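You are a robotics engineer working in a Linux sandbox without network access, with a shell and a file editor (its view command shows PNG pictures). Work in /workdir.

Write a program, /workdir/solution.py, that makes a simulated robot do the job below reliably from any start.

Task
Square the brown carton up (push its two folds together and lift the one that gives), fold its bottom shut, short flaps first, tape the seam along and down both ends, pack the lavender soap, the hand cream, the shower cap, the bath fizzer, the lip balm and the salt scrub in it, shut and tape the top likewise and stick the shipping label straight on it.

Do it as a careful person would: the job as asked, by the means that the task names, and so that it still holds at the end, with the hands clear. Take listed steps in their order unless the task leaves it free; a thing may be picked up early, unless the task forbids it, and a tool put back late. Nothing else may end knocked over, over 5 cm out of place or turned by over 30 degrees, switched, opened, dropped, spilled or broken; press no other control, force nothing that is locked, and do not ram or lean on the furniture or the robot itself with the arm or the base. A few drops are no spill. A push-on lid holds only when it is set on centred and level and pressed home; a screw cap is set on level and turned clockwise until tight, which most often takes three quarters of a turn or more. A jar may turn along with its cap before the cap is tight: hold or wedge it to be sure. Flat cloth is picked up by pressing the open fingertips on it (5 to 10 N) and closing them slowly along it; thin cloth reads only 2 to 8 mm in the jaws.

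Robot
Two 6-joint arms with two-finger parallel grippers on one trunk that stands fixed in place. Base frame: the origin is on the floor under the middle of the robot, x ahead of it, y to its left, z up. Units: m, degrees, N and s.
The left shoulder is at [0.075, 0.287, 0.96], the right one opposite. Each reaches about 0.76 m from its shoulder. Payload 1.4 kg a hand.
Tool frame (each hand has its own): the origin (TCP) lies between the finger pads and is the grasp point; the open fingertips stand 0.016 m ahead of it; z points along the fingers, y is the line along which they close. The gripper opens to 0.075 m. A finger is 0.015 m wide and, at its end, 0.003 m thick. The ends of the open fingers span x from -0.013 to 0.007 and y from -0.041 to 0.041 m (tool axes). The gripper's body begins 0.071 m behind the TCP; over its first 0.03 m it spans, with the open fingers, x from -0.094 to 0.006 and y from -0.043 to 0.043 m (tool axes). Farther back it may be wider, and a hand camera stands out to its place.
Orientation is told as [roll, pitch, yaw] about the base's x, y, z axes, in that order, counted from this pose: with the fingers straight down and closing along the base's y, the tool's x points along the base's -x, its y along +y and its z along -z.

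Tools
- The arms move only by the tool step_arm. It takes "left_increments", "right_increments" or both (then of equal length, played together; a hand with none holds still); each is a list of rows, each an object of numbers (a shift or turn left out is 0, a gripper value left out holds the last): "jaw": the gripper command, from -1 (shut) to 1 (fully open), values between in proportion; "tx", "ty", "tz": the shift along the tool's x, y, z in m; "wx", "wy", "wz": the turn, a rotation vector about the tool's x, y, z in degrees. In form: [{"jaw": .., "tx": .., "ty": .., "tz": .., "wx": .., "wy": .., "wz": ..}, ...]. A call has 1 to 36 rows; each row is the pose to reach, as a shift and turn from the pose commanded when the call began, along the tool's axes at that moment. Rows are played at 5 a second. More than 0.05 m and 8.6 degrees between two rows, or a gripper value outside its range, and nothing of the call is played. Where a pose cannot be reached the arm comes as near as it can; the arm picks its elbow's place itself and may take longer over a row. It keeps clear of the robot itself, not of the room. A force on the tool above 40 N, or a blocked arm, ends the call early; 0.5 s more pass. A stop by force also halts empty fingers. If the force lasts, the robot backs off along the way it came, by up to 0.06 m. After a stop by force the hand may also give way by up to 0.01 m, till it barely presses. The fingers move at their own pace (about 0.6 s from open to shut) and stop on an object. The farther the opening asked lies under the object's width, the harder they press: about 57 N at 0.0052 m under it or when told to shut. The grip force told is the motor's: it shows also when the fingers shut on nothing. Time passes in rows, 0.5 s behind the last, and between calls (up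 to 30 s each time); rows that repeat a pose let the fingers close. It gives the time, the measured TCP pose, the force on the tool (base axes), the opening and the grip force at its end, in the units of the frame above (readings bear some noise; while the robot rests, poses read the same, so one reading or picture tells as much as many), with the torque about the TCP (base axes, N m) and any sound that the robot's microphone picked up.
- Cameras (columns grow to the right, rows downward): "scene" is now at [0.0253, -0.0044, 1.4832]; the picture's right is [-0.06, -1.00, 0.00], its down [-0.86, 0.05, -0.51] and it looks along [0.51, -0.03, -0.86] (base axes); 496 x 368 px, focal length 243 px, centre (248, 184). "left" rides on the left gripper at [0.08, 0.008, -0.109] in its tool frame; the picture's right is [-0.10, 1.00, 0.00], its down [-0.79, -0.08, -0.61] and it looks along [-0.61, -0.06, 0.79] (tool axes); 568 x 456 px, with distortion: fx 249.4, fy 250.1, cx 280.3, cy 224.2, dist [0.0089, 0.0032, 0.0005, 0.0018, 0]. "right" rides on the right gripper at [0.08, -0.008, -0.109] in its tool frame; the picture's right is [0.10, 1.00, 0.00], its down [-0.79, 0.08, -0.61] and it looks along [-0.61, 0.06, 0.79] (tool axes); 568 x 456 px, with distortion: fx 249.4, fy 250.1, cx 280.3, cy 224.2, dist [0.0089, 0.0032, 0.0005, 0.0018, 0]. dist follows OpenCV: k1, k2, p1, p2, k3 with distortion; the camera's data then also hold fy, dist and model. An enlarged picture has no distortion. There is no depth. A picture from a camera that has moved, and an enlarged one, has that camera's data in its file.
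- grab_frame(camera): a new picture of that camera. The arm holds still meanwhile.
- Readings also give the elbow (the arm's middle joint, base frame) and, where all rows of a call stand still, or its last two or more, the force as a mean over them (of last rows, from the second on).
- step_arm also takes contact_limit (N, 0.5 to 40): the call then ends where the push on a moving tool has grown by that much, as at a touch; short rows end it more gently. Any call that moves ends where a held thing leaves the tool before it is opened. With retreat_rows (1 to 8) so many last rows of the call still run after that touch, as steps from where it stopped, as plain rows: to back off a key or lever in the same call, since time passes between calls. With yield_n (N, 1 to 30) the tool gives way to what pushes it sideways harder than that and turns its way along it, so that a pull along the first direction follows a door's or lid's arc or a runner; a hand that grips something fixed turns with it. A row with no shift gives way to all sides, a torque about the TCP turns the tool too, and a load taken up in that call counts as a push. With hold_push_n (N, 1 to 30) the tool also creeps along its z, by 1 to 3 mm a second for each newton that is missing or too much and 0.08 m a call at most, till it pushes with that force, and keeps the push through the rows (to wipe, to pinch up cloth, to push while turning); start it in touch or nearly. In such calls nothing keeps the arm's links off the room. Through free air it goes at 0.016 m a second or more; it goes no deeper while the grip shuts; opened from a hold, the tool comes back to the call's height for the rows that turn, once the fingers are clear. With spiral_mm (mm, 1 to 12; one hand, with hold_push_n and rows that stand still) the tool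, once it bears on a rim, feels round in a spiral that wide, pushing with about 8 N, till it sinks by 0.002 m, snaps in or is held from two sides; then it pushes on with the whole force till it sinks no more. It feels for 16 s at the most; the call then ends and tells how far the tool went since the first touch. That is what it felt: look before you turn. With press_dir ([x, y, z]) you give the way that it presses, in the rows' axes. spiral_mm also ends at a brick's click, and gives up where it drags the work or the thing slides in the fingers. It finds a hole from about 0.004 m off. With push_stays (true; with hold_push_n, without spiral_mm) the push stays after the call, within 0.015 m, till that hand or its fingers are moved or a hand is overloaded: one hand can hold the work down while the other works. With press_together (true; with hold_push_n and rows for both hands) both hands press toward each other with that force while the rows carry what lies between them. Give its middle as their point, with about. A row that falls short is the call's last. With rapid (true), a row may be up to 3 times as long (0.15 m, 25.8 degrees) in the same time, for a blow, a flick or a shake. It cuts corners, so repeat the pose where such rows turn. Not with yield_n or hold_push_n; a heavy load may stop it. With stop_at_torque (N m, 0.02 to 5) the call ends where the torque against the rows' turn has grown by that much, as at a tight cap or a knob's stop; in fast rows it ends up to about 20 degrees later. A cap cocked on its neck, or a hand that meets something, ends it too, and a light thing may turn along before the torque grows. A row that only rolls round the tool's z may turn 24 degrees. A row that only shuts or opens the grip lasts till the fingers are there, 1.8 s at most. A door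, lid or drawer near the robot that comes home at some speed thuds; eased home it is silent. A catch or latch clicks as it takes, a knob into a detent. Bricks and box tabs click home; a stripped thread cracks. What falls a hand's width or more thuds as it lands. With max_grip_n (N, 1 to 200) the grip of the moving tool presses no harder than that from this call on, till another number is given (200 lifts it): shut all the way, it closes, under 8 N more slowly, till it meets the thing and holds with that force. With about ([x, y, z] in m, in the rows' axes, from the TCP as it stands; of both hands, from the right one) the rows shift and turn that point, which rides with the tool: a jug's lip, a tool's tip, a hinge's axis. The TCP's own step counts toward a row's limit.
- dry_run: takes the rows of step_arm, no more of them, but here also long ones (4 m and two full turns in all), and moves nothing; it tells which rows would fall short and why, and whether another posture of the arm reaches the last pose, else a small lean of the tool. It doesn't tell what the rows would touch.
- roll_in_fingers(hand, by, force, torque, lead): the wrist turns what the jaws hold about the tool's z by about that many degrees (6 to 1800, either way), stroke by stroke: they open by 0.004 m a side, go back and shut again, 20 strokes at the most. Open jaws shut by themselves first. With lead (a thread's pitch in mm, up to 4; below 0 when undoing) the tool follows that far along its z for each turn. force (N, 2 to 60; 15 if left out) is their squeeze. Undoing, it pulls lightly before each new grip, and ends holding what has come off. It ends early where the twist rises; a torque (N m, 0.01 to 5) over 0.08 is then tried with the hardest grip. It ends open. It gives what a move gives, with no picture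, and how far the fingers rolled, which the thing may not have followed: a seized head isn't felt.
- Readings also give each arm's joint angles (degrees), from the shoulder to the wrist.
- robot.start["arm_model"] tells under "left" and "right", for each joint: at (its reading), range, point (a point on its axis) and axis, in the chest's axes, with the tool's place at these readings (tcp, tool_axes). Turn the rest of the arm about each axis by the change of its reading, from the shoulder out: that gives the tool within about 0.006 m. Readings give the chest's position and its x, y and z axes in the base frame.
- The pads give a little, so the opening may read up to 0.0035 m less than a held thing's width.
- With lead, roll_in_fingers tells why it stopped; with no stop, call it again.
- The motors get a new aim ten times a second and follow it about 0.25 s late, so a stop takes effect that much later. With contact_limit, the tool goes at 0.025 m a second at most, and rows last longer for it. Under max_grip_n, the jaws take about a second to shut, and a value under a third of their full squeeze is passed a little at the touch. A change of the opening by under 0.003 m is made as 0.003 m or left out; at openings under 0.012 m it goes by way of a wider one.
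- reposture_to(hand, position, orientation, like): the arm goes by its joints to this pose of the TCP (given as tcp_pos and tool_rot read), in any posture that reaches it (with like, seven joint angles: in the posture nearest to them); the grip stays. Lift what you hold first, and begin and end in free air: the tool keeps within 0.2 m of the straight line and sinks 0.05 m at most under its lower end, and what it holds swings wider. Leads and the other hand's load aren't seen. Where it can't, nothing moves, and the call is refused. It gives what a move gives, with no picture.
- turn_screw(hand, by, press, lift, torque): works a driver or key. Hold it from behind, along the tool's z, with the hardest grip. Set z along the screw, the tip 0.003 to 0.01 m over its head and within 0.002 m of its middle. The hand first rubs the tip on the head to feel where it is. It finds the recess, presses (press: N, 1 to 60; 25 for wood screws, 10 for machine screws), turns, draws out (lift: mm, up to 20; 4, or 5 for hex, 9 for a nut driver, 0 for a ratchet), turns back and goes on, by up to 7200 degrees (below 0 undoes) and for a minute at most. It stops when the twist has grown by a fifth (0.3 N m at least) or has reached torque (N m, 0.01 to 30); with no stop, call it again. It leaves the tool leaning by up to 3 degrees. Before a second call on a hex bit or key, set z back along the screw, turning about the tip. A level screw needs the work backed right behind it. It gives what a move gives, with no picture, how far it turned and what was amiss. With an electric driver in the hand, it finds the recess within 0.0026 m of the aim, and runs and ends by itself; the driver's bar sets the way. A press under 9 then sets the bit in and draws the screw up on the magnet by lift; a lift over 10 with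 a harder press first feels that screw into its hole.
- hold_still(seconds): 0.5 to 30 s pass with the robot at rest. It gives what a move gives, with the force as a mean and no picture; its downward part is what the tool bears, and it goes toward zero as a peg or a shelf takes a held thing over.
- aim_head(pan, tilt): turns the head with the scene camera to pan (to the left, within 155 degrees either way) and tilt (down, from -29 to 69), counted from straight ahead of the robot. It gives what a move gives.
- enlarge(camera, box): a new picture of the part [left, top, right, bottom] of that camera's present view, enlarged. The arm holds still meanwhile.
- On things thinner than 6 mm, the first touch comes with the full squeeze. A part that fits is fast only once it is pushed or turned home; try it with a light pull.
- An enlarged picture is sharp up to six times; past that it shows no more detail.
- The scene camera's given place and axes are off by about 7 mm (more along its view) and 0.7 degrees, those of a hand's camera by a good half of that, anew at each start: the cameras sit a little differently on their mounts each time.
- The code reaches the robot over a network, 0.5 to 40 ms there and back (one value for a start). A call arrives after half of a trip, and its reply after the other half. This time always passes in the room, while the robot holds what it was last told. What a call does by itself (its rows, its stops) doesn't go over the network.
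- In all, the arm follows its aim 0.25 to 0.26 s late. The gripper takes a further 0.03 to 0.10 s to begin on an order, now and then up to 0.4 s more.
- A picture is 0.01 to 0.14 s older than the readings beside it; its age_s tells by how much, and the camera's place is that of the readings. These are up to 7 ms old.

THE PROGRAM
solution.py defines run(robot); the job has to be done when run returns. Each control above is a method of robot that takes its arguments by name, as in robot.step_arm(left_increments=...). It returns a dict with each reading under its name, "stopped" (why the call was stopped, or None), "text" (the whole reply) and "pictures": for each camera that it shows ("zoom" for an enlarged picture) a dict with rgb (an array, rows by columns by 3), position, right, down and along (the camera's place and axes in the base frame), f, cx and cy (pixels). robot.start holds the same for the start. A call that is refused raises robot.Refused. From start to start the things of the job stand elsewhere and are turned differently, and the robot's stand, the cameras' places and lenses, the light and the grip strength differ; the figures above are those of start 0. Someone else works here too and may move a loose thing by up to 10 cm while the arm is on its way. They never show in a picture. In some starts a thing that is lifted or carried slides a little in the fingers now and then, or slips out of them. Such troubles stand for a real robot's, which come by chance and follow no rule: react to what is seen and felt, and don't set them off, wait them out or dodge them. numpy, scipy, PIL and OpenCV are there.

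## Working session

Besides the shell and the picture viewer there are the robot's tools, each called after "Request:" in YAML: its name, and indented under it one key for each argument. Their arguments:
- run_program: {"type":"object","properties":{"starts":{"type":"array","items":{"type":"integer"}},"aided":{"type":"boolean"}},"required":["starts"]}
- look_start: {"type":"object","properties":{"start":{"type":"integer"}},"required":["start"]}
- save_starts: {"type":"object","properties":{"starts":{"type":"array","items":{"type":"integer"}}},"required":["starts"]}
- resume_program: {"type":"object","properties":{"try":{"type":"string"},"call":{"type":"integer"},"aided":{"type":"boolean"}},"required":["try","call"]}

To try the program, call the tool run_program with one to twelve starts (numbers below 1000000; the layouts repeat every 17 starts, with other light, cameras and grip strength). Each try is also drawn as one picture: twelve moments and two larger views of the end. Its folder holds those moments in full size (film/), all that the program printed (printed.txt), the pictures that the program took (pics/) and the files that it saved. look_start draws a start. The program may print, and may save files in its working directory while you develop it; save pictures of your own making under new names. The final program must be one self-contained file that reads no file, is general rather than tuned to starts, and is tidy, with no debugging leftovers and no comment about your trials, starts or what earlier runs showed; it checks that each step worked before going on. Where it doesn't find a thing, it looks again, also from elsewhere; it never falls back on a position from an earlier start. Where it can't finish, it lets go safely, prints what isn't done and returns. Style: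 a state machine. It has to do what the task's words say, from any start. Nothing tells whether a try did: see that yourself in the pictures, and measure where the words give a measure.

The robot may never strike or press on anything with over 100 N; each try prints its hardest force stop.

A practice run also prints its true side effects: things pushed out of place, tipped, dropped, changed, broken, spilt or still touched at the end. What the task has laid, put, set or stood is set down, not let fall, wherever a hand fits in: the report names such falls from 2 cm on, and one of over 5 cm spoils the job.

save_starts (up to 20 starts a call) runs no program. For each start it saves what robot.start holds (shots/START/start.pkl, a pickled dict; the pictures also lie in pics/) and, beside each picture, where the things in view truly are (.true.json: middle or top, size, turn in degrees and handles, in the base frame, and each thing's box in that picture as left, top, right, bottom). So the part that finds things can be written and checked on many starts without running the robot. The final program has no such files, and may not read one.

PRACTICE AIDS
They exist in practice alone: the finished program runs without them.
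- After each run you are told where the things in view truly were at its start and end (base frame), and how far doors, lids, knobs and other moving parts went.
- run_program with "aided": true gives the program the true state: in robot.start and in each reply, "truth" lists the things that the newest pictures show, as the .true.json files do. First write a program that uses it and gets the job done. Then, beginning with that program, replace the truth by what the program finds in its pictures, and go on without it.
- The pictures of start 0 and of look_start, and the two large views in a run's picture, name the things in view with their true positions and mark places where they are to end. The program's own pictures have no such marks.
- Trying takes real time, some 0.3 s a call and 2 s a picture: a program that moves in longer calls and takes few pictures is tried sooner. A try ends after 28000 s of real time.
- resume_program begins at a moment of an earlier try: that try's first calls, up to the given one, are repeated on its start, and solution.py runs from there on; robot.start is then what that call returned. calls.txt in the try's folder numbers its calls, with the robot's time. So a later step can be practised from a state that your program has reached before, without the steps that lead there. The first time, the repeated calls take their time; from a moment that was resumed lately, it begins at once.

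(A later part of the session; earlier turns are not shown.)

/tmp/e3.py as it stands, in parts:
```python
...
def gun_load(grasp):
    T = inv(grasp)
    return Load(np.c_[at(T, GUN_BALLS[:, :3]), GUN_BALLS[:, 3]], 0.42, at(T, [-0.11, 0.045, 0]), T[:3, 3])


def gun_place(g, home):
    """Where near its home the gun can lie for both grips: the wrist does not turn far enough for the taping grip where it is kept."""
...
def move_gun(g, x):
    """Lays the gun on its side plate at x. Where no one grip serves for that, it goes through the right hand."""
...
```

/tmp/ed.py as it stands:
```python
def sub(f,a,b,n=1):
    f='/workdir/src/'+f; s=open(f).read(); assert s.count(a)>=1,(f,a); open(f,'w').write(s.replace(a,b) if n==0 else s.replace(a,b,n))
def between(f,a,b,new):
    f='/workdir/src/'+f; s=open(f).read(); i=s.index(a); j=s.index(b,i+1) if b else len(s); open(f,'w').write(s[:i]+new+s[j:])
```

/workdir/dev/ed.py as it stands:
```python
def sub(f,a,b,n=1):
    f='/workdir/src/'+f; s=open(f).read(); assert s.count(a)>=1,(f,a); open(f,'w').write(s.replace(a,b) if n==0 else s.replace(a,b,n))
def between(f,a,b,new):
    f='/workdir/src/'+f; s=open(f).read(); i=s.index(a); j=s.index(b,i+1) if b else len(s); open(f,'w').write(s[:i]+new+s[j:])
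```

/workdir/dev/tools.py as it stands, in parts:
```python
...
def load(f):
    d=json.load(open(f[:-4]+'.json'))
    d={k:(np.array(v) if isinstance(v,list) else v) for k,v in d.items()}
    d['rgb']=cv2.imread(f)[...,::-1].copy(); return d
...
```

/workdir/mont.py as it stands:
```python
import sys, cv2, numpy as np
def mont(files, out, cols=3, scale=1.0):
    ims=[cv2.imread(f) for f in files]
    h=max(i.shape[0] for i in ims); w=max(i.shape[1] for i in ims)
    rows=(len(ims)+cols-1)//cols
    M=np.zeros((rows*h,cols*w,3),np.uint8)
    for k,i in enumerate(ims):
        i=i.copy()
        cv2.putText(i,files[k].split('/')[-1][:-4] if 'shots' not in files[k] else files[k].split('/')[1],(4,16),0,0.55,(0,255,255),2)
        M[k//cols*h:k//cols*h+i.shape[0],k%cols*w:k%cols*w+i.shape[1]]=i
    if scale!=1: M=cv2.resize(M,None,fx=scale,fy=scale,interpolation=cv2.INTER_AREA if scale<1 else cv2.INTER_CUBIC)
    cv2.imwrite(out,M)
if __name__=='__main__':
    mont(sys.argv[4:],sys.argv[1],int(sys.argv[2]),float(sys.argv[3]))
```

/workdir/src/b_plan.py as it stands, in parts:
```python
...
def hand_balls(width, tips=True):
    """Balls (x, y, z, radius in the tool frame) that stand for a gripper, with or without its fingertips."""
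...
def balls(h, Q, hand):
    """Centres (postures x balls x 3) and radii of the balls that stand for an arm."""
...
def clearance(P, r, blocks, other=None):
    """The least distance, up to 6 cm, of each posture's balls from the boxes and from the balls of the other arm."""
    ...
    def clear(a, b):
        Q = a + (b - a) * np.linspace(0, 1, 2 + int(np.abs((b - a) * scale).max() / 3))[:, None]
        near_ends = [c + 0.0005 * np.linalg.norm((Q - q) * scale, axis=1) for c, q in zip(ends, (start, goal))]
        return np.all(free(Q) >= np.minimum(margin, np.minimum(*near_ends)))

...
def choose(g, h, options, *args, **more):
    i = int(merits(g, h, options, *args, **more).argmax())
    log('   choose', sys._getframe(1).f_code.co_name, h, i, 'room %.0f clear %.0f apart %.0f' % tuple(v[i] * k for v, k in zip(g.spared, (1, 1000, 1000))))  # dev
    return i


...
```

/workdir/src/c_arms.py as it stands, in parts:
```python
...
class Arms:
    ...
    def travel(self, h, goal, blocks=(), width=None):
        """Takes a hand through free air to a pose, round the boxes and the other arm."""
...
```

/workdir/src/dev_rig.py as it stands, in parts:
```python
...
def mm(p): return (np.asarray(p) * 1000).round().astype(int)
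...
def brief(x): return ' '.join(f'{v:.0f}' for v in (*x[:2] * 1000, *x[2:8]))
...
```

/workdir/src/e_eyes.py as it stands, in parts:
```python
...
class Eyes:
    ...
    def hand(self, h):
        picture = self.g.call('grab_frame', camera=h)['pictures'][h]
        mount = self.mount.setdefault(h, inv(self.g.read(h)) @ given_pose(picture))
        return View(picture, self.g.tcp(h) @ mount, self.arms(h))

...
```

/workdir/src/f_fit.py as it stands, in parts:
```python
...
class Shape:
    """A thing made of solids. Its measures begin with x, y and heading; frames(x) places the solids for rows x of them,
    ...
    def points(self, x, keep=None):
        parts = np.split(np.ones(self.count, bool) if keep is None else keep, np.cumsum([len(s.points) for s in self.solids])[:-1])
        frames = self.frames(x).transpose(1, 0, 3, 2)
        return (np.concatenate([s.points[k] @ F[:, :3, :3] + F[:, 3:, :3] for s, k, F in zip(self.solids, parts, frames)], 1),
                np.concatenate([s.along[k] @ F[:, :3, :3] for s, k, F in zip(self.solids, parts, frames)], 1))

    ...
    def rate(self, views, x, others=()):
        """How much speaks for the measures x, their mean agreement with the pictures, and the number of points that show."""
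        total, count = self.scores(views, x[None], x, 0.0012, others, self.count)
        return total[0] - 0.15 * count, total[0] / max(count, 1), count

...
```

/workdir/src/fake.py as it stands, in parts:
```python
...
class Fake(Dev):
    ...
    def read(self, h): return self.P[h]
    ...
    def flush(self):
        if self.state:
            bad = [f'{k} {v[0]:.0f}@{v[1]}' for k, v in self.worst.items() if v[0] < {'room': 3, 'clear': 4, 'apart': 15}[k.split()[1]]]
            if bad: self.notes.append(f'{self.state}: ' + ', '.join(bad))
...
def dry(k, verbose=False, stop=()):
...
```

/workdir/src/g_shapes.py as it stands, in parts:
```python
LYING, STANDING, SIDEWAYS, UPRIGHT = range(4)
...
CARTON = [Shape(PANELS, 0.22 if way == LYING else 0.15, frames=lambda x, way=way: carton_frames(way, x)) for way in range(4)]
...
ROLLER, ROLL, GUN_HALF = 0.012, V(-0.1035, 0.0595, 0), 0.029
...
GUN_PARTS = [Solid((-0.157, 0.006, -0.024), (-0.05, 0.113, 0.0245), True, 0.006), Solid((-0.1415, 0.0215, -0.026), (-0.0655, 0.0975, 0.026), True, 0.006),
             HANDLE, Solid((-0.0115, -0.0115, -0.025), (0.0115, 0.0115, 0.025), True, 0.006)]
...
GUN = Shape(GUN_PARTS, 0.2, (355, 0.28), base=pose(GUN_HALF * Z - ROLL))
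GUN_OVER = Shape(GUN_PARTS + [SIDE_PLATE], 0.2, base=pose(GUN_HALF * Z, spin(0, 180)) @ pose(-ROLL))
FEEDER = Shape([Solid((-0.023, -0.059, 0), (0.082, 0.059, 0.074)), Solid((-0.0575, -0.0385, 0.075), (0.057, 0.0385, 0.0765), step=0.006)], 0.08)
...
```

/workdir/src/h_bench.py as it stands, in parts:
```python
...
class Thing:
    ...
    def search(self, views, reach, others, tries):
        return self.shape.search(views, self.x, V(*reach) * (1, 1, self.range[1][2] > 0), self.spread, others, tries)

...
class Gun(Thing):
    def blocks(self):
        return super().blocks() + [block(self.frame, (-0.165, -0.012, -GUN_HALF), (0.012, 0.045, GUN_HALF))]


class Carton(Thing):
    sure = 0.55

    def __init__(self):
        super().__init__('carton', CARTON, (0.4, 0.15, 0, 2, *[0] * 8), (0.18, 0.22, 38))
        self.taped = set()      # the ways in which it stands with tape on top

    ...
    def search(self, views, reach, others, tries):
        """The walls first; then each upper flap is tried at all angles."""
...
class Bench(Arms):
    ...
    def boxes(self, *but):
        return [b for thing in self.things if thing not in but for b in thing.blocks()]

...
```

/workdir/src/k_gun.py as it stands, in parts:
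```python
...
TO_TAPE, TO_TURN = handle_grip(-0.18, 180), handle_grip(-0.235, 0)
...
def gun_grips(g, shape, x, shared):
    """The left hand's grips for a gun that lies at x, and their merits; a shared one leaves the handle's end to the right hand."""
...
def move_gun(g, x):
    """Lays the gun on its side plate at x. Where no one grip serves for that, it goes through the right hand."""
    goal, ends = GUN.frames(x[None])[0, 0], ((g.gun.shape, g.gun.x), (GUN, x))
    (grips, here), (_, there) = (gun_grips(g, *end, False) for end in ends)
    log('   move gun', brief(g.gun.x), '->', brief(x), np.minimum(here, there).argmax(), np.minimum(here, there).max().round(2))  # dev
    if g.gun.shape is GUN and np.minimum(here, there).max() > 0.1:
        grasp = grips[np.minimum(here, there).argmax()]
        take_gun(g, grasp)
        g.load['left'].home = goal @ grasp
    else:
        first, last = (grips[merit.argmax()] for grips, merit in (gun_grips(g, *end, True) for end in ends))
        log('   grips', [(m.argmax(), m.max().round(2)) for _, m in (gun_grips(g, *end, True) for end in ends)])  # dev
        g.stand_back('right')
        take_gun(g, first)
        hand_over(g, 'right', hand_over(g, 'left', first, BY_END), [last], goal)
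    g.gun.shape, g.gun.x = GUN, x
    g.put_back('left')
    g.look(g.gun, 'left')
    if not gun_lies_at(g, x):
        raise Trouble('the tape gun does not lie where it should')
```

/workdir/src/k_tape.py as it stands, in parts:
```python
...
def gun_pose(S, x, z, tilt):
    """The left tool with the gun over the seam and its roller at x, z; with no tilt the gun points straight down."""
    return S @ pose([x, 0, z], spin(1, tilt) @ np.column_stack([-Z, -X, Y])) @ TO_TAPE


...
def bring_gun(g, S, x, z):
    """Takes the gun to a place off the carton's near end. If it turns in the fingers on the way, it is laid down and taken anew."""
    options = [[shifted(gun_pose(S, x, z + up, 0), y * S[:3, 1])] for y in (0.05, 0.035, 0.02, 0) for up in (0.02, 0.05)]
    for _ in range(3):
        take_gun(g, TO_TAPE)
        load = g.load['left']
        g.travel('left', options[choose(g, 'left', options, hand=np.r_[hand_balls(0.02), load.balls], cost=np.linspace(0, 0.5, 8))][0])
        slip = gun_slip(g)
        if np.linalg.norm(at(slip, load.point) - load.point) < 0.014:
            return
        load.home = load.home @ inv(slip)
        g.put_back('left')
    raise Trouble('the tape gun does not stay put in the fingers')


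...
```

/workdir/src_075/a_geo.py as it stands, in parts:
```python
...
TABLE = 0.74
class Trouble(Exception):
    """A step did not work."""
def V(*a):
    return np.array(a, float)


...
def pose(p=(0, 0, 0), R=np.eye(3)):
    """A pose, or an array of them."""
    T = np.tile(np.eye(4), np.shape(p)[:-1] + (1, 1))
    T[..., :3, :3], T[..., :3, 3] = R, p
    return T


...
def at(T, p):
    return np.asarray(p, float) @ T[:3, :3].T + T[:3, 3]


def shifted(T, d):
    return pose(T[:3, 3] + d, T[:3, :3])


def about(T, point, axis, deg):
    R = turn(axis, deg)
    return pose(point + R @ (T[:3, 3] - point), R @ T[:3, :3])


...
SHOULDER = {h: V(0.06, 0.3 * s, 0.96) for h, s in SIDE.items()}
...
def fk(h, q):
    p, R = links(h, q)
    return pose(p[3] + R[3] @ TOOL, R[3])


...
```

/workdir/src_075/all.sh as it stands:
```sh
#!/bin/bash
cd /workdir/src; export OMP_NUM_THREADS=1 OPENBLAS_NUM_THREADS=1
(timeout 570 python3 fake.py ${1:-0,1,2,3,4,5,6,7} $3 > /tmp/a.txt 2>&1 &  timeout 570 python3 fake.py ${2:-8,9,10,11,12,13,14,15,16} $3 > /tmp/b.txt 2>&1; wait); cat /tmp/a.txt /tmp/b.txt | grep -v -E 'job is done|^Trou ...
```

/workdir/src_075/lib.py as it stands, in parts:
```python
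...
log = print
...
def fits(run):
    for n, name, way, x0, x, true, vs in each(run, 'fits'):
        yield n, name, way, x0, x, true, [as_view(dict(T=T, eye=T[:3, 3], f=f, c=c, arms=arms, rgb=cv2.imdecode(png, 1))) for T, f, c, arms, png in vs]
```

```bash
cd /workdir/src; cat > /tmp/v.py <<'E'
import sys; sys.argv=['x','11']
src=open('/workdir/src/fake.py').read().split("if __name__")[0]; exec(src)
old=route
def route(h,start,goal,hand,blocks,other,margin=.025):
    way=old(h,start,goal,hand,blocks,other,margin)
    if len(hand)>len(hand_balls(0))+9:
        Q=np.concatenate([np.linspace(a,b,8) for a,b in zip(way,way[1:])]); mid=[at(fk(h,q),gun_load(TO_TAPE).middle) for q in Q]
        print(sys._getframe(2).f_code.co_name,len(way),np.array(way).round().tolist()); print('   ',mm(mid)[::2].tolist())
        if len(way)>2: print('  straight',mm(clearance(*balls(h,np.linspace(start,goal,12),hand),blocks,other)))
    return way
dry(11,False,('tip_over',))
E
python3 /tmp/v.py
```

```text
put_back 3 [[-15.0, 27.0, 113.0, 40.0, 90.0, -14.0], [-21.0, 30.0, 107.0, 44.0, 90.0, -44.0], [-27.0, 33.0, 99.0, 49.0, 90.0, -82.0]]
    [[276, 375, 809], [278, 400, 811], [281, 426, 813], [286, 451, 816], [288, 464, 817], [297, 494, 820], [308, 522, 824], [321, 548, 827]]
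  straight [37 39 41 35 28 24 23 25 22 24 32 44]
bring_gun 6 [[-32.0, 34.0, 101.0, 45.0, 90.0, 93.0], [-8.0, 6.0, 106.0, 23.0, 99.0, 73.0], [8.0, -11.0, 102.0, 7.0, 91.0, 89.0], [31.0, -29.0, 112.0, 2.0, 84.0, 91.0], [49.0, -38.0, 122.0, -10.0, 90.0, 56.0], [72.0, -30.0, 150.0, -30.0, 104.0, -0.0]]
    [[461, 416, 809], [491, 382, 857], [513, 342, 909], [525, 298, 965], [527, 275, 994], [539, 230, 1062], [534, 185, 1134], [512, 142, 1207], [495, 123, 1244], [442, 77, 1270], [383, 41, 1292], [320, 16, 1312], [288, 8, 1321], [260, -5, 1306], [236, -13, 1292], [215, -18, 1279], [206, -19, 1273], [211, -44, 1191], [208, -54, 1111], [202, -49, 1037]]
  straight [ 37  36  16  -2 -32 -33 -43 -28 -36 -29  -7  19]
put_back 2 [[0.0, 28.0, 82.0, -20.0, 32.0, 35.0], [-32.0, 32.0, 100.0, 48.0, 90.0, 93.0]]
    [[550, 120, 1082], [570, 198, 1026], [567, 288, 952], [512, 379, 867]]
--- 11 robot 323s cpu 9s high 1.32 | square 383 115 15 | overbend 387 100 15 | far_flap 390 20 32
```

```bash
cd /workdir/src; cat > /tmp/e5.py <<'E'
exec(open('/tmp/ed.py').read())
between('b_plan.py','    def tighten(way):','    ends = np.minimum(free','''    def length(way):
        """How far the hand goes with its load, and how high."""
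        Q = np.concatenate([np.linspace(a, b, 6) for a, b in zip(way, way[1:])])
        P = (fk(h, Q) @ np.r_[hand[-1, :3], 1])[:, :3]
        return np.linalg.norm(np.diff(P, axis=0), axis=1) @ (0.3 + P[1:, 2] - TABLE) + 0.001 * np.linalg.norm(np.diff(Q, axis=0) * scale, axis=1).sum()

    def tighten(way):
        for k in range(200 * (len(way) - 2)):
            i = 1 + k % (len(way) - 2)
            a, q, b = way[i - 1:i + 2]
            p = q + rng.random(6) * (rng.random(6) < 0.3) * ((a + b) / 2 - q) + rng.normal(size=6) * rng.uniform(0, 6) / scale
            if length([a, p, b]) < length([a, q, b]) - 0.002 and clear(a, p) and clear(p, b):
                way[i] = p
        return way

''')
E
python3 /tmp/e5.py; python3 /tmp/v.py
```

```text
put_back 3 [[-15.0, 27.0, 113.0, 40.0, 90.0, -14.0], [-23.0, 30.0, 105.0, 43.0, 90.0, -55.0], [-27.0, 33.0, 99.0, 49.0, 90.0, -82.0]]
    [[276, 375, 809], [279, 410, 811], [285, 444, 813], [293, 479, 815], [297, 496, 817], [305, 516, 820], [314, 534, 824], [323, 552, 827]]
  straight [37 39 41 35 28 24 23 25 22 24 32 44]
bring_gun 6 [[-32.0, 34.0, 101.0, 45.0, 90.0, 93.0], [-12.0, 7.0, 101.0, 35.0, 88.0, 51.0], [4.0, -17.0, 108.0, 7.0, 84.0, 65.0], [23.0, -29.0, 111.0, 4.0, 83.0, 48.0], [52.0, -32.0, 139.0, -14.0, 88.0, 27.0], [72.0, -30.0, 150.0, -30.0, 104.0, -0.0]]
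    [[461, 416, 809], [477, 374, 862], [480, 333, 911], [475, 295, 958], [469, 278, 980], [485, 242, 1036], [486, 202, 1099], [470, 164, 1166], [455, 146, 1199], [425, 115, 1210], [393, 89, 1219], [360, 67, 1229], [343, 59, 1233], [319, 26, 1184], [287, -2, 1135], [251, -21, 1086], [231, -28, 1062], [222, -35, 1043], [213, -39, 1026], [203, -41, 1011]]
  straight [ 37  36  16  -2 -32 -33 -43 -28 -36 -29  -7  19]
put_back 2 [[0.0, 28.0, 82.0, -20.0, 32.0, 35.0], [-32.0, 32.0, 100.0, 48.0, 90.0, 93.0]]
    [[550, 120, 1082], [570, 198, 1026], [567, 288, 952], [512, 379, 867]]
--- 11 robot 321s cpu 13s high 1.23 | square 383 115 15 | overbend 387 100 15 | far_flap 390 20 32
```

```bash
cd /workdir/src; cat > /tmp/e5.py <<'E'
exec(open('/tmp/ed.py').read())
sub('k_tape.py','''        load = g.load['left']
        g.travel('left', options''','''        load = g.load['left']
        g.travel('left', about(gun_pose(S, x, g.carton.rim + 0.055, 0), SHOULDER['left'], Z, 50))
        g.travel('left', options''')
E
python3 /tmp/e5.py; sed -i "s/dry(11,False,('tip_over',))/dry(11,False,('peel',))/" /tmp/v.py; python3 /tmp/v.py | grep -A2 -E "bring_gun|---"
```

```text
bring_gun 2 [[-32.0, 34.0, 101.0, 45.0, 90.0, 93.0], [19.0, -20.0, 127.0, -17.0, 101.0, -0.0]]
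    [[461, 416, 809], [482, 326, 876], [482, 255, 943], [473, 200, 1028]]
bring_gun 5 [[19.0, -20.0, 127.0, -17.0, 101.0, -0.0], [38.0, -41.0, 117.0, -0.0, 75.0, -5.0], [50.0, -37.0, 128.0, -5.0, 89.0, 13.0], [61.0, -29.0, 141.0, -17.0, 98.0, 18.0], [72.0, -30.0, 150.0, -30.0, 104.0, -0.0]]
    [[459, 180, 1081], [423, 133, 1126], [374, 97, 1169], [317, 73, 1208], [285, 66, 1225], [279, 47, 1199], [271, 29, 1173], [260, 11, 1148], [254, 4, 1135], [248, -12, 1105], [238, -25, 1074], [227, -35, 1042], [220, -39, 1027], [214, -40, 1019], [207, -41, 1013], [201, -41, 1007]]
  straight [ 57  27  -8 -42 -41 -34 -17 -11 -17 -14 -11  19]
--
bring_gun 2 [[-32.0, 34.0, 101.0, 45.0, 90.0, 93.0], [16.0, -13.0, 139.0, -36.0, 99.0, -0.0]]
    [[461, 416, 809], [480, 330, 852], [484, 264, 896], [484, 213, 963]]
bring_gun 4 [[16.0, -13.0, 139.0, -36.0, 99.0, -0.0], [45.0, -28.0, 155.0, -58.0, 117.0, -26.0], [72.0, -31.0, 156.0, -69.0, 107.0, -40.0], [68.0, -20.0, 156.0, -46.0, 101.0, -0.0]]
    [[477, 192, 1008], [457, 167, 1025], [433, 147, 1042], [405, 133, 1057], [390, 129, 1063], [363, 86, 1082], [331, 48, 1102], [292, 16, 1122], [272, 3, 1132], [262, -23, 1082], [248, -39, 1032], [229, -46, 984]]
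  straight [ 60  39   4 -30 -43 -33 -16   3   3  -1  -3  20]
--
--- 11 robot 742s cpu 26s high 1.23 | square 383 115 15 | overbend 387 100 15 | far_flap 390 20 32 | pack^ 364 -6 30 | far_flap^ 407 15 33
```

```bash
cd /workdir/src; cat > /tmp/e5.py <<'E'
exec(open('/tmp/ed.py').read())
sub('k_tape.py','''        g.travel('left', about(gun_pose(S, x, g.carton.rim + 0.055, 0), SHOULDER['left'], Z, 50))
        g.travel('left', options[choose(g, 'left', options, hand=np.r_[hand_balls(0.02), load.balls], cost=np.linspace(0, 0.5, 8))][0])
''','''        T = options[choose(g, 'left', options, hand=np.r_[hand_balls(0.02), load.balls], cost=np.linspace(0, 0.5, 8))][0]
        above = shifted(T, Z * (TABLE + g.carton.rim + 0.055 - at(T, load.point)[2]))
        for goal in (about(above, SHOULDER['left'], Z, 48), above, T):
            g.travel('left', goal)
''')
E
python3 /tmp/e5.py; python3 /tmp/v.py | grep -A2 -E "bring_gun|---"
```

```text
bring_gun 2 [[-32.0, 34.0, 101.0, 45.0, 90.0, 93.0], [24.0, -32.0, 133.0, -11.0, 104.0, -0.0]]
    [[461, 416, 809], [471, 315, 886], [453, 239, 955], [426, 190, 1034]]
bring_gun 5 [[24.0, -32.0, 133.0, -11.0, 104.0, -0.0], [46.0, -34.0, 135.0, 1.0, 109.0, -34.0], [54.0, -33.0, 134.0, 1.0, 107.0, -30.0], [63.0, -33.0, 133.0, -3.0, 114.0, -16.0], [72.0, -32.0, 133.0, -11.0, 104.0, -0.0]]
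    [[406, 174, 1081], [388, 165, 1067], [372, 158, 1058], [356, 151, 1053], [349, 149, 1052], [343, 134, 1051], [335, 120, 1049], [327, 106, 1048], [323, 99, 1047], [312, 83, 1050], [301, 68, 1053], [290, 53, 1057], [284, 45, 1059], [263, 17, 1063], [239, -8, 1069], [212, -31, 1077]]
  straight [ 38  13  -7 -14 -12  -4   7  16  28  37  39  51]
bring_gun 3 [[72.0, -32.0, 133.0, -11.0, 104.0, -0.0], [71.0, -31.0, 142.0, -21.0, 100.0, 1.0], [72.0, -30.0, 150.0, -30.0, 104.0, -0.0]]
    [[198, -41, 1081], [198, -43, 1070], [197, -44, 1059], [196, -45, 1048], [196, -45, 1043], [197, -45, 1032], [197, -44, 1021], [198, -42, 1010]]
  straight [51 46 41 36 31 27 23 21 20 20 19 19]
--
bring_gun 2 [[-32.0, 34.0, 101.0, 45.0, 90.0, 93.0], [20.0, -26.0, 147.0, -31.0, 101.0, -0.0]]
    [[461, 416, 809], [468, 319, 862], [454, 250, 909], [437, 202, 969]]
bring_gun 4 [[20.0, -26.0, 147.0, -31.0, 101.0, -0.0], [46.0, -28.0, 152.0, -24.0, 102.0, -39.0], [59.0, -28.0, 148.0, -24.0, 106.0, -12.0], [68.0, -26.0, 147.0, -31.0, 101.0, -0.0]]
    [[424, 186, 1008], [405, 166, 992], [386, 149, 982], [369, 133, 976], [360, 125, 975], [343, 96, 976], [323, 66, 978], [301, 38, 982], [289, 24, 985], [271, 2, 990], [251, -19, 997], [230, -38, 1004]]
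  straight [ 52  26   3 -10  -9  -2   7  16  28  37  38  49]
bring_gun 2 [[68.0, -26.0, 147.0, -31.0, 101.0, -0.0], [68.0, -20.0, 156.0, -46.0, 101.0, -0.0]]
    [[218, -47, 1008], [219, -48, 994], [219, -49, 981], [219, -48, 968]]
put_back 3 [[0.0, 35.0, 88.0, -33.0, 33.0, 35.0], [-16.0, 35.0, 92.0, 24.0, 66.0, 65.0], [-32.0, 32.0, 100.0, 48.0, 90.0, 93.0]]
--
--- 11 robot 743s cpu 23s high 1.08 | square 383 115 15 | overbend 387 100 15 | far_flap 390 20 32 | pack^ 364 -6 30 | far_flap^ 407 15 33
```

```bash
cd /workdir/src; cat > /tmp/v.py <<'E'
import sys; sys.argv=['x','11']
src=open('/workdir/src/fake.py').read().split("if __name__")[0]; exec(src)
LOG=[]; log=lambda *a: LOG.append(' '.join(map(str,a)))
rng=np.random.default_rng(1)
cases=[(GUN_OVER,V(.533,.17,136.4))]+[((GUN,GUN_OVER)[k%2],V(rng.uniform(.35,.5),rng.uniform(.22,.42),rng.uniform(-180,180))) for k in range(14)]
for shape,x in cases:
    g=Fake(6); g.carton.shape=CARTON[STANDING]; g.carton.x=V(.40,.0,32,90,80,40,80,30,0,0,0,0); home=g.gun.x; g.gun.shape=shape; g.gun.x=x
    P=shape.points(x[None])[0][0]
    if x[1]>.2 and clearance(P[None],np.zeros(len(P)),g.boxes(g.gun))[0]<0: continue
    g.state='gun'; g.worst={}; LOG.clear(); t=time.time()
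    try: move_gun(g,gun_place(g,home))
    except Trouble as e: LOG.append('TROUBLE '+str(e))
    g.flush(); print('---',shape is GUN_OVER,x.round(2),f'{time.time()-t:.0f}s',*[l for l in LOG if 'choose' not in l],*[re.sub('«[^»]*»','',n) for n in g.notes],sep='\n ' if 0 else ' | ')
E
python3 /tmp/v.py | sed 's/  */ /g' | cut -c1-420
```

```text
--- | True | [ 0.53 0.17 136.4 ] | 2s | move gun 533 170 136 -> 514 423 -55 22 0.16 | grips [(np.int64(22), np.float64(0.11)), (np.int64(2), np.float64(1.15))] | hand over left [308 232 871] [ 0.17 0.62 -0.77] [ 0.31 -0.77 -0.55] room 21.0 23.0 apart 34 1.24 | hand over right [436 217 919] [ 0.49 0.59 -0.64] [0.05 0.72 0.69] room 18.0 23.0 apart 27 1.22 | gun: r apart -10@grip_gun , l room 1@travel:hand_over , l apar
--- | False | [ 0.43 0.41 -128.1 ] | 0s | move gun 427 410 -128 -> 514 423 -55 9 1.07
--- | True | [ 0.35 0.37 13.73] | 1s | move gun 354 371 14 -> 514 423 -55 26 -1.02 | grips [(np.int64(26), np.float64(-1.02)), (np.int64(2), np.float64(1.15))] | hand over left [343 224 871] [ 0.33 0.55 -0.77] [ 0.1 -0.83 -0.55] room 29.0 28.0 apart 60 1.3 | hand over right [436 217 919] [ 0.49 0.59 -0.64] [0.05 0.72 0.69] room 18.0 23.0 apart 27 1.22 | gun: r apart -10@grip_gun , l room 1@travel:hand_over , l apart 
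--- | False | [ 0.4 0.38 -70.85] | 0s | move gun 399 378 -71 -> 514 423 -55 8 1.3
--- | True | [ 0.42 0.25 -34.88] | 2s | move gun 418 247 -35 -> 514 423 -55 1 1.14 | grips [(np.int64(1), np.float64(1.05)), (np.int64(2), np.float64(1.15))] | hand over left [375 208 871] [ 0.47 0.44 -0.77] [-0.11 -0.83 -0.55] room 25.0 29.0 apart 23 1.27 | hand over right [436 217 919] [ 0.49 0.59 -0.64] [0.05 0.72 0.69] room 18.0 23.0 apart 27 1.22 | gun: r apart -10@grip_gun , l room 1@travel:hand_over , l apart 
--- | True | [ 0.39 0.32 173.07] | 2s | move gun 392 317 173 -> 514 423 -55 21 0.99 | grips [(np.int64(21), np.float64(0.94)), (np.int64(2), np.float64(1.15))] | hand over left [308 232 871] [ 0.17 0.62 -0.77] [ 0.31 -0.77 -0.55] room 37.0 23.0 apart 24 1.3 | hand over right [436 217 919] [ 0.49 0.59 -0.64] [0.05 0.72 0.69] room 18.0 23.0 apart 27 1.22 | gun: r apart -10@grip_gun , l room 1@travel:hand_over , l apart
--- | False | [ 0.49 0.36 14.84] | 0s | move gun 494 365 15 -> 514 423 -55 2 1.22
--- | True | [ 0.39 0.25 169.17] | 1s | move gun 392 252 169 -> 514 423 -55 21 0.99 | grips [(np.int64(21), np.float64(0.94)), (np.int64(2), np.float64(1.15))] | hand over left [308 232 871] [ 0.17 0.62 -0.77] [ 0.31 -0.77 -0.55] room 37.0 23.0 apart 24 1.3 | hand over right [436 217 919] [ 0.49 0.59 -0.64] [0.05 0.72 0.69] room 18.0 23.0 apart 27 1.22 | gun: r apart -10@grip_gun , l room 1@travel:hand_over , l apart
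--- | False | [ 0.43 0.24 44.46] | 1s | move gun 427 243 44 -> 514 423 -55 14 -0.08 | grips [(np.int64(14), np.float64(-0.09)), (np.int64(2), np.float64(1.15))] | hand over left [436 217 919] [ 0.49 0.59 -0.64] [0.05 0.72 0.69] room 23.0 48.0 apart 47 1.26 | hand over right [436 217 919] [ 0.49 0.59 -0.64] [0.05 0.72 0.69] room 48.0 23.0 apart 27 1.3 | gun: r apart -10@grip_gun , l room 1@travel:hand_over , l apart -
--- | False | [ 0.36 0.33 -14.64] | 1s | move gun 356 326 -15 -> 514 423 -55 26 -0.63 | grips [(np.int64(26), np.float64(-0.63)), (np.int64(2), np.float64(1.15))] | hand over left [450 261 914] [ 0.18 0.75 -0.64] [-0.08 0.66 0.75] room 26.0 25.0 apart 60 1.27 | hand over right [436 217 919] [ 0.49 0.59 -0.64] [0.05 0.72 0.69] room 48.0 23.0 apart 27 1.3 | gun: r apart -10@grip_gun , l room 1@travel:hand_over , l apar
--- | True | [ 0.36 0.35 126.95] | 1s | move gun 359 348 127 -> 514 423 -55 20 1.18 | grips [(np.int64(21), np.float64(0.94)), (np.int64(2), np.float64(1.15))] | hand over left [308 232 871] [ 0.17 0.62 -0.77] [ 0.31 -0.77 -0.55] room 37.0 23.0 apart 24 1.3 | hand over right [436 217 919] [ 0.49 0.59 -0.64] [0.05 0.72 0.69] room 18.0 23.0 apart 27 1.22 | gun: r apart -10@grip_gun , l room 1@travel:hand_over , l apart
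```

```bash
cd /workdir/src; cat > /tmp/e5.py <<'E'
exec(open('/tmp/ed.py').read())
sub('k_gun.py','''        first, last = (grips[merit.argmax()] for grips, merit in (gun_grips(g, *end, True) for end in ends))
        log('   grips', [(m.argmax(), m.max().round(2)) for _, m in (gun_grips(g, *end, True) for end in ends)])  # dev
''','''        (firsts, here), (lasts, there) = (gun_grips(g, *end, True) for end in ends)
        log('   grips', here.argmax(), here.max().round(2), there.argmax(), there.max().round(2))  # dev
        if here.max() < -0.5:
            raise Trouble('the handle of the tape gun is out of reach')
        first, last = firsts[here.argmax()], lasts[there.argmax()]
''')
E
python3 /tmp/e5.py; cat > /tmp/v.py <<'E'
exec(open('/workdir/src/lib.py').read())
last={}
for n,name,way,x0,x,true,vs in fits('075_start6'):
    if n<340: last[name]=x
    if n==343: wide=vs[1]
    if n==342: near=vs[0]
    if n>340 and name=='carton': last[name]=x
others=[(CARTON[STANDING],V(*last['carton'][:4],80,42,80,32,0,0,0,0)),(FEEDER,last['label feeder'])]; print(others[0][1])
for c in ((.5,.2),(.45,.28),(.6,.15)):
  for shape in (GUN,GUN_OVER):
    t=time.time(); x=shape.search([wide],V(*c,-55),(.16,.16,180),(),others,8); print(shape is GUN_OVER,brief(x),V(*shape.rate([wide],x,others)).round(2),f'{time.time()-t:.1f}s')
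x=GUN_OVER.search([near],x,(.025,.025,8),(),others,3); print(brief(x),GUN_OVER.rate([near],x,others))
E
python3 /tmp/v.py
```

```text
[ 0.4296  0.0127 33.5226 86.4688 80.     42.     80.     32.      0.      0.      0.      0.    ]
False 533 169 15 [ 38.94   0.39 159.  ] 1.2s
True 637 87 -69 [ 36.01   0.43 128.  ] 1.4s
False 533 168 23 [ 35.3    0.42 133.  ] 0.9s
True 533 169 -224 [ 77.48   0.8  120.  ] 1.5s
False 533 168 23 [ 35.07   0.41 133.  ] 0.9s
True 769 46 94 [ 32.54   0.37 146.  ] 1.5s
745 32 92 (np.float64(1.5132576708002077), np.float64(0.4022096118000346), np.int64(6))
```

```bash
cd /workdir/src; sed -i 's/(),others,8)/(),others,40)/; s/for c in ((.5,.2),(.45,.28),(.6,.15))/for c in ((.5,.2),(.45,.28),(.6,.15),(.514,.226),(.43,.11))/; s/for shape in (GUN,GUN_OVER)/for shape in (GUN_OVER,)/' /tmp/v.py; python3 /tmp/v.py
```

```text
[ 0.4296  0.0127 33.5226 86.4688 80.     42.     80.     32.      0.      0.      0.      0.    ]
True 533 169 -224 [ 77.65   0.8  120.  ] 3.3s
True 533 169 -224 [ 77.48   0.8  120.  ] 3.2s
True 733 181 -174 [ 42.42   0.38 184.  ] 3.2s
True 533 169 -224 [ 77.67   0.8  120.  ] 3.1s
True 478 63 20 [29.29  0.57 69.  ] 3.0s
478 39 24 (np.float64(0.0), np.float64(0.0), np.int64(0))
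```

```bash
cd /workdir/src; cat > /tmp/e5.py <<'E'
exec(open('/tmp/ed.py').read())
sub('g_shapes.py','GUN_OVER = ','TAPE_ROLL = Shape(GUN_PARTS[:2], 0.06, (355, 0.28), base=pose(GUN_HALF * Z - ROLL))\nGUN_OVER = ')
sub('h_bench.py','''(0.012, 0.045, GUN_HALF))]
''','''(0.012, 0.045, GUN_HALF))]

    def search(self, views, reach, others, tries):
        """Where it may point any way, its roll is sought first."""
        if reach[2] < 180:
            return super().search(views, reach, others, tries)
        x = TAPE_ROLL.search(views, self.x, (*reach[:2], 0), (), others, 2 * tries)
        return self.shape.search(views, x, (0.013, 0.013, 180), (), others, tries)
''')
E
python3 /tmp/e5.py; cat > /tmp/v.py <<'E'
exec(open('/workdir/src/lib.py').read())
last={}
for n,name,way,x0,x,true,vs in fits('075_start6'):
    if n<340: last[name]=x
    if n==343: wide=vs[1]
    if n>340 and name=='carton': last[name]=x
others=[(CARTON[STANDING],V(*last['carton'][:4],80,42,80,32,0,0,0,0)),(FEEDER,last['label feeder'])]
for c in ((.5,.2),(.45,.28),(.6,.15),(.514,.226),(.43,.11),(.437,.117)):
  for shape in (GUN,GUN_OVER):
    G=Gun('g',[shape],(*c,-55),(1,1,180)); t=time.time(); x=G.search([wide],(.16,.16,180),others,8); print(shape is GUN_OVER,brief(x),V(*shape.rate([wide],x,others)).round(2),f'{time.time()-t:.1f}s',end=' | ')
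  print()
E
python3 /tmp/v.py; ./all.sh
```

```text
False 533 168 23 [ 35.07   0.41 133.  ] 1.3s | True 533 169 -224 [ 78.17   0.8  120.  ] 1.0s | 
False 533 168 23 [ 35.2    0.41 133.  ] 1.1s | True 533 169 -224 [ 77.84   0.8  120.  ] 1.1s | 
False 533 168 23 [ 34.98   0.41 133.  ] 1.0s | True 533 169 -224 [ 78.    0.8 120. ] 1.0s | 
False 533 168 23 [ 35.06   0.41 133.  ] 1.0s | True 533 169 -224 [ 77.99   0.8  120.  ] 1.1s | 
False 532 168 21 [ 35.14   0.39 144.  ] 1.0s | True 533 169 -224 [ 77.8   0.8 120. ] 1.0s | 
False 533 168 23 [ 35.27   0.42 133.  ] 1.0s | True 533 169 -224 [ 78.07   0.8  120.  ] 1.0s | 
--- 0 high 1.08 | square 416 177 -0 | overbend 415 102 -0 | far_flap 429 12 34 | pack^ 399 -44 31 | far_flap^ 429 12 34
    near_flap: l apart 11@crease_short , r apart 11@crease_short 
    right_flap: l apart 15@leave 
--- 1 high 1.08 | square 458 125 -7 | overbend 451 65 -7 | far_flap 401 19 32 | pack^ 371 -12 30 | far_flap^ 407 15 33
--- 2 high 1.23 | square 391 225 -11 | overbend 376 151 -11 | far_flap 381 54 33 | pack^ 332 21 30 | far_flap^ 403 66 34
    overbend: l room 2@overbend 
--- 3 high 1.08 | square 342 214 3 | overbend 345 139 3 | far_flap 375 77 33 | pack^ 317 38 17 | far_flap^ 406 84 37
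--- 4 high 1.08 | square 338 81 2 | overbend 341 -39 2 | far_flap 390 20 32 | pack^ 364 -6 30 | far_flap^ 408 -5 31
    stand: r clear 4@stand_up/robot 
--- 5 high 1.08 | square 450 137 -8 | overbend 437 48 -8 | far_flap 429 11 34 | pack^ 398 -31 25 | far_flap^ 429 11 34
    near_flap: l apart 11@crease_short , r apart 11@crease_short 
    right_flap: l apart 15@leave 
--- 6 high 1.08 | square 422 97 -2 | overbend 421 82 -2 | far_flap 427 7 34 | pack^ 398 -42 32 | far_flap^ 427 7 34
--- 7 high 1.08 | square 417 171 -1 | overbend 417 96 -1 | far_flap 429 11 34 | pack^ 399 -26 38 | far_flap^ 429 11 34
    square: l clear 4@push_folds/tape gun 
    near_flap: l apart 11@crease_short , r apart 11@crease_short 
    right_flap: l apart 15@leave 
--- 8 high 1.08 | square 402 104 10 | overbend 405 90 10 | far_flap 390 20 32 | pack^ 364 -6 30 | far_flap^ 407 15 33
--- 9 high 1.08 | square 346 165 1 | overbend 346 165 1 | far_flap 390 20 32 | pack^ 338 16 26 | far_flap^ 407 15 33
--- 10 high 1.08 | square 379 126 7 | overbend 381 111 7 | far_flap 390 20 32 | pack^ 363 -6 31 | far_flap^ 407 15 33
--- 11 high 1.08 | square 383 115 15 | overbend 387 100 15 | far_flap 390 20 32 | pack^ 364 -6 30 | far_flap^ 407 15 33
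--- 12 high 1.08 | square 417 207 -6 | overbend 407 117 -6 | far_flap 396 60 33 | pack^ 356 13 12 | far_flap^ 407 70 36
--- 13 high 1.21 | square 375 200 -2 | overbend 372 140 -2 | far_flap 386 51 33 | pack^ 326 28 23 | far_flap^ 407 52 35
--- 14 high 1.08 | square 417 213 -7 | overbend 407 123 -7 | far_flap 403 35 33 | pack^ 372 4 37 | far_flap^ 407 38 34
--- 15 high 1.08 | square 334 265 1 | overbend 338 115 1 | far_flap 377 119 37 | pack^ 371 -19 32 | far_flap^ 407 15 33
    square: l clear -7@push_folds/tape gun 
    stand: r clear 2@stand_up/robot 
    pack^: r clear -16@pick/robot 
    pack^: r clear -41@pick/robot 
--- 16 high 1.08 | square 426 134 0 | overbend 426 89 0 | far_flap 429 12 34 | pack^ 399 -44 31 | far_flap^ 429 12 34
    near_flap: l apart 11@crease_short , r apart 11@crease_short 
    right_flap: l apart 15@leave 
```

```bash
cd /workdir/src; cat > /tmp/v.py <<'E'
import sys; sys.argv=['x','11']
src=open('/workdir/src/fake.py').read().split("if __name__")[0]; exec(src)
for k in range(17):
    g=Fake(k); print(k,'tray',brief(g.tray.x),'edge',mm(g.edge),'goods x',min(mm(t.x[0]) for t in g.goods),'feeder',brief(g.feeder.x),'gun',brief(g.gun.x))
g=Fake(15); print([(t.name,brief(t.x)) for t in g.goods])
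E
python3 /tmp/v.py; python3 fake.py 15 v near_flap_x | sed -n '/== tip_over/,/== near_flap^/p' | cut -c1-120; ls /workdir/shots | tr '\n' ' '
```

```text
0 tray 507 -262 122 edge [270 574] goods x 403 feeder 653 327 1 gun 534 499 -7
1 tray 472 -298 -96 edge [241 537] goods x 385 feeder 645 304 -6 gun 501 462 6
2 tray 448 -232 60 edge [195 675] goods x 347 feeder 593 422 -8 gun 422 600 5
3 tray 353 -213 -171 edge [190 595] goods x 285 feeder 543 332 8 gun 383 520 3
4 tray 354 -331 -90 edge [190 470] goods x 269 feeder 536 187 10 gun 452 395 -5
5 tray 452 -306 71 edge [270 545] goods x 351 feeder 637 308 12 gun 517 470 -0
6 tray 443 -377 22 edge [268 498] goods x 360 feeder 640 229 21 gun 514 423 -5
7 tray 447 -268 131 edge [270 513] goods x 343 feeder 651 266 -3 gun 539 438 -7
8 tray 432 -314 87 edge [224 555] goods x 345 feeder 605 296 -3 gun 447 480 10
9 tray 367 -280 -110 edge [202 554] goods x 271 feeder 543 267 -8 gun 423 479 -11
10 tray 432 -309 71 edge [190 502] goods x 334 feeder 603 250 -4 gun 502 427 2
11 tray 391 -342 -4 edge [190 494] goods x 336 feeder 589 221 -9 gun 477 419 1
12 tray 410 -257 -23 edge [237 600] goods x 330 feeder 640 334 -9 gun 536 525 -7
13 tray 385 -243 0 edge [194 634] goods x 327 feeder 588 370 -3 gun 457 560 0
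14 tray 466 -231 40 edge [243 591] goods x 363 feeder 636 352 -4 gun 548 516 -0
15 tray 299 -174 -1 edge [190 601] goods x 195 feeder 489 355 0 gun 349 526 2
16 tray 465 -326 37 edge [270 525] goods x 370 feeder 643 271 5 gun 521 450 4
[('lavender soap', '244 -321 18'), ('hand cream', '236 -235 12'), ('shower cap', '195 -158 18'), ('bath fizzer', '306 -128 12'), ('lip balm', '336 -208 15'), ('salt scrub', '344 -291 15')]
== tip_over 375 117 37 88 90 90 90 90
   clasp left 450 120 11 0 0.13 9 2
   clasp right 450 120 11 0 0.66 16 13
   clasp left 450 120 11 90 0.28 7 14
   clasp right 450 120 11 90 0.68 10 15
== set_upright 450 120 11 88 90 90 90 90
   choose stand_up left 104 room 27 clear 60 apart 60
   stand (-0.02, 30, 42, 1)
   choose off_flap left 6 room 30 clear 60 apart 60
== pack^ 371 -19 32 90 0 0 0 0
   choose pick right 14 room 40 clear 18 apart 60
lavender soap (0.0, 0, -6)
   choose way_in right 10 room 23 clear 7 apart 60
   way (10, 0.02) [23. 24. 24. 25. 30.]
== pack^ 371 -19 32 90 0 0 0 0
   choose pick right 28 room 31 clear -16 apart 60
hand cream (0.0, 16, 2)
   choose way_in right 9 room 28 clear 3 apart 60
   way (10, 0) [28. 31. 32. 35. 39.]
== pack^ 371 -19 32 90 0 0 0 0
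   choose pick right 14 room 10 clear -28 apart 60
shower cap (0.0, 0, 22)
   choose way_in right 1 room 35 clear 1 apart 60
   way (0, 0) [35. 43. 49. 53. 57.]
== pack^ 371 -19 32 90 0 0 0 0
   choose pick right 113 room 21 clear -5 apart 60
bath fizzer (270.0, -8, -13)
   choose way_in right 17 room 23 clear 7 apart 60
   way (20, 0) [23. 23. 23. 27. 37.]
== pack^ 371 -19 32 90 0 0 0 0
   choose pick right 821 room 51 clear 14 apart 60
lip balm (345.0, 0, 5)
   choose way_in right 10 room 22 clear 8 apart 60
   way (10, 0.02) [23. 23. 22. 22. 26.]
== pack^ 371 -19 32 90 0 0 0 0
   choose pick right 16 room 37 clear 32 apart 60
salt scrub (0.0, 0, -5)
   choose way_in right 17 room 28 clear 13 apart 60
   way (20, 0) [29. 28. 28. 31. 39.]
== near_flap^ 371 -19 32 90 0 0 0 0
0 1 10 11 12 13 14 15 16 2 3 4 5 6 7 8 9 
```

```bash
cd /workdir; ls shots/15 shots/15/pics; python3 - <<'E'
import json
for t in json.load(open('/workdir/shots/15/pics/000_scene.true.json')):
    print(t if isinstance(t,str) else {k:t[k] for k in t if k in('name','centre','top','yaw','size')})
E
python3 mont.py pics/m.png 1 1.6 shots/15/pics/000_scene.png
```

```text
shots/15:
pics
start.pkl

shots/15/pics:
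000_left.json
000_left.png
000_left.true.json
000_right.json
000_right.png
000_right.true.json
000_scene.json
000_scene.png
000_scene.true.json
time_s
things
```

```bash
cd /workdir; python3 - <<'E'
import json
for t in json.load(open('/workdir/shots/15/pics/000_scene.true.json'))['things']:
    if 'centre' in t or 'top' in t: print({k:t[k] for k in t if k in('name','centre','top','yaw','size')})
E
```

```text
{'name': 'brown carton', 'centre': [0.29, 0.23, 0.742], 'size': [0.22, 0.101, 0.004], 'yaw': -90.0}
{'name': 'lavender soap', 'centre': [0.244, -0.321, 0.758], 'size': [0.075, 0.048, 0.028], 'yaw': 18.0}
{'name': 'brown carton inside', 'top': [0.245, 0.23, 0.818], 'size': [0.208, 0.138], 'yaw': -90.0}
{'name': 'hand cream', 'centre': [0.236, -0.235, 0.759], 'size': [0.1, 0.032, 0.03], 'yaw': 12.0}
{'name': 'shower cap', 'centre': [0.195, -0.158, 0.757], 'size': [0.06, 0.045, 0.026], 'yaw': 18.0}
{'name': 'bath fizzer', 'centre': [0.306, -0.128, 0.762], 'size': [0.042, 0.042, 0.036], 'yaw': 12.0}
{'name': 'lip balm', 'centre': [0.336, -0.208, 0.754], 'size': [0.04, 0.04, 0.02], 'yaw': 15.0}
{'name': 'salt scrub', 'centre': [0.344, -0.291, 0.762], 'size': [0.048, 0.048, 0.036], 'yaw': 15.0}
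{'name': 'shipping label', 'centre': [0.489, 0.355, 0.815], 'size': [0.076, 0.114, 0.0], 'yaw': -90.0}
{'name': 'brown carton left wall', 'centre': [0.29, 0.265, 0.748]}
{'name': 'brown carton left top flap', 'centre': [0.375, 0.265, 0.748]}
{'name': 'brown carton front top flap', 'centre': [0.379, 0.23, 0.742]}
{'name': 'brown carton left bottom flap', 'centre': [0.205, 0.265, 0.748]}
{'name': 'brown carton right wall', 'centre': [0.29, 0.045, 0.744]}
{'name': 'brown carton right top flap', 'centre': [0.375, 0.045, 0.744]}
{'name': 'brown carton front bottom flap', 'centre': [0.201, 0.23, 0.742]}
```

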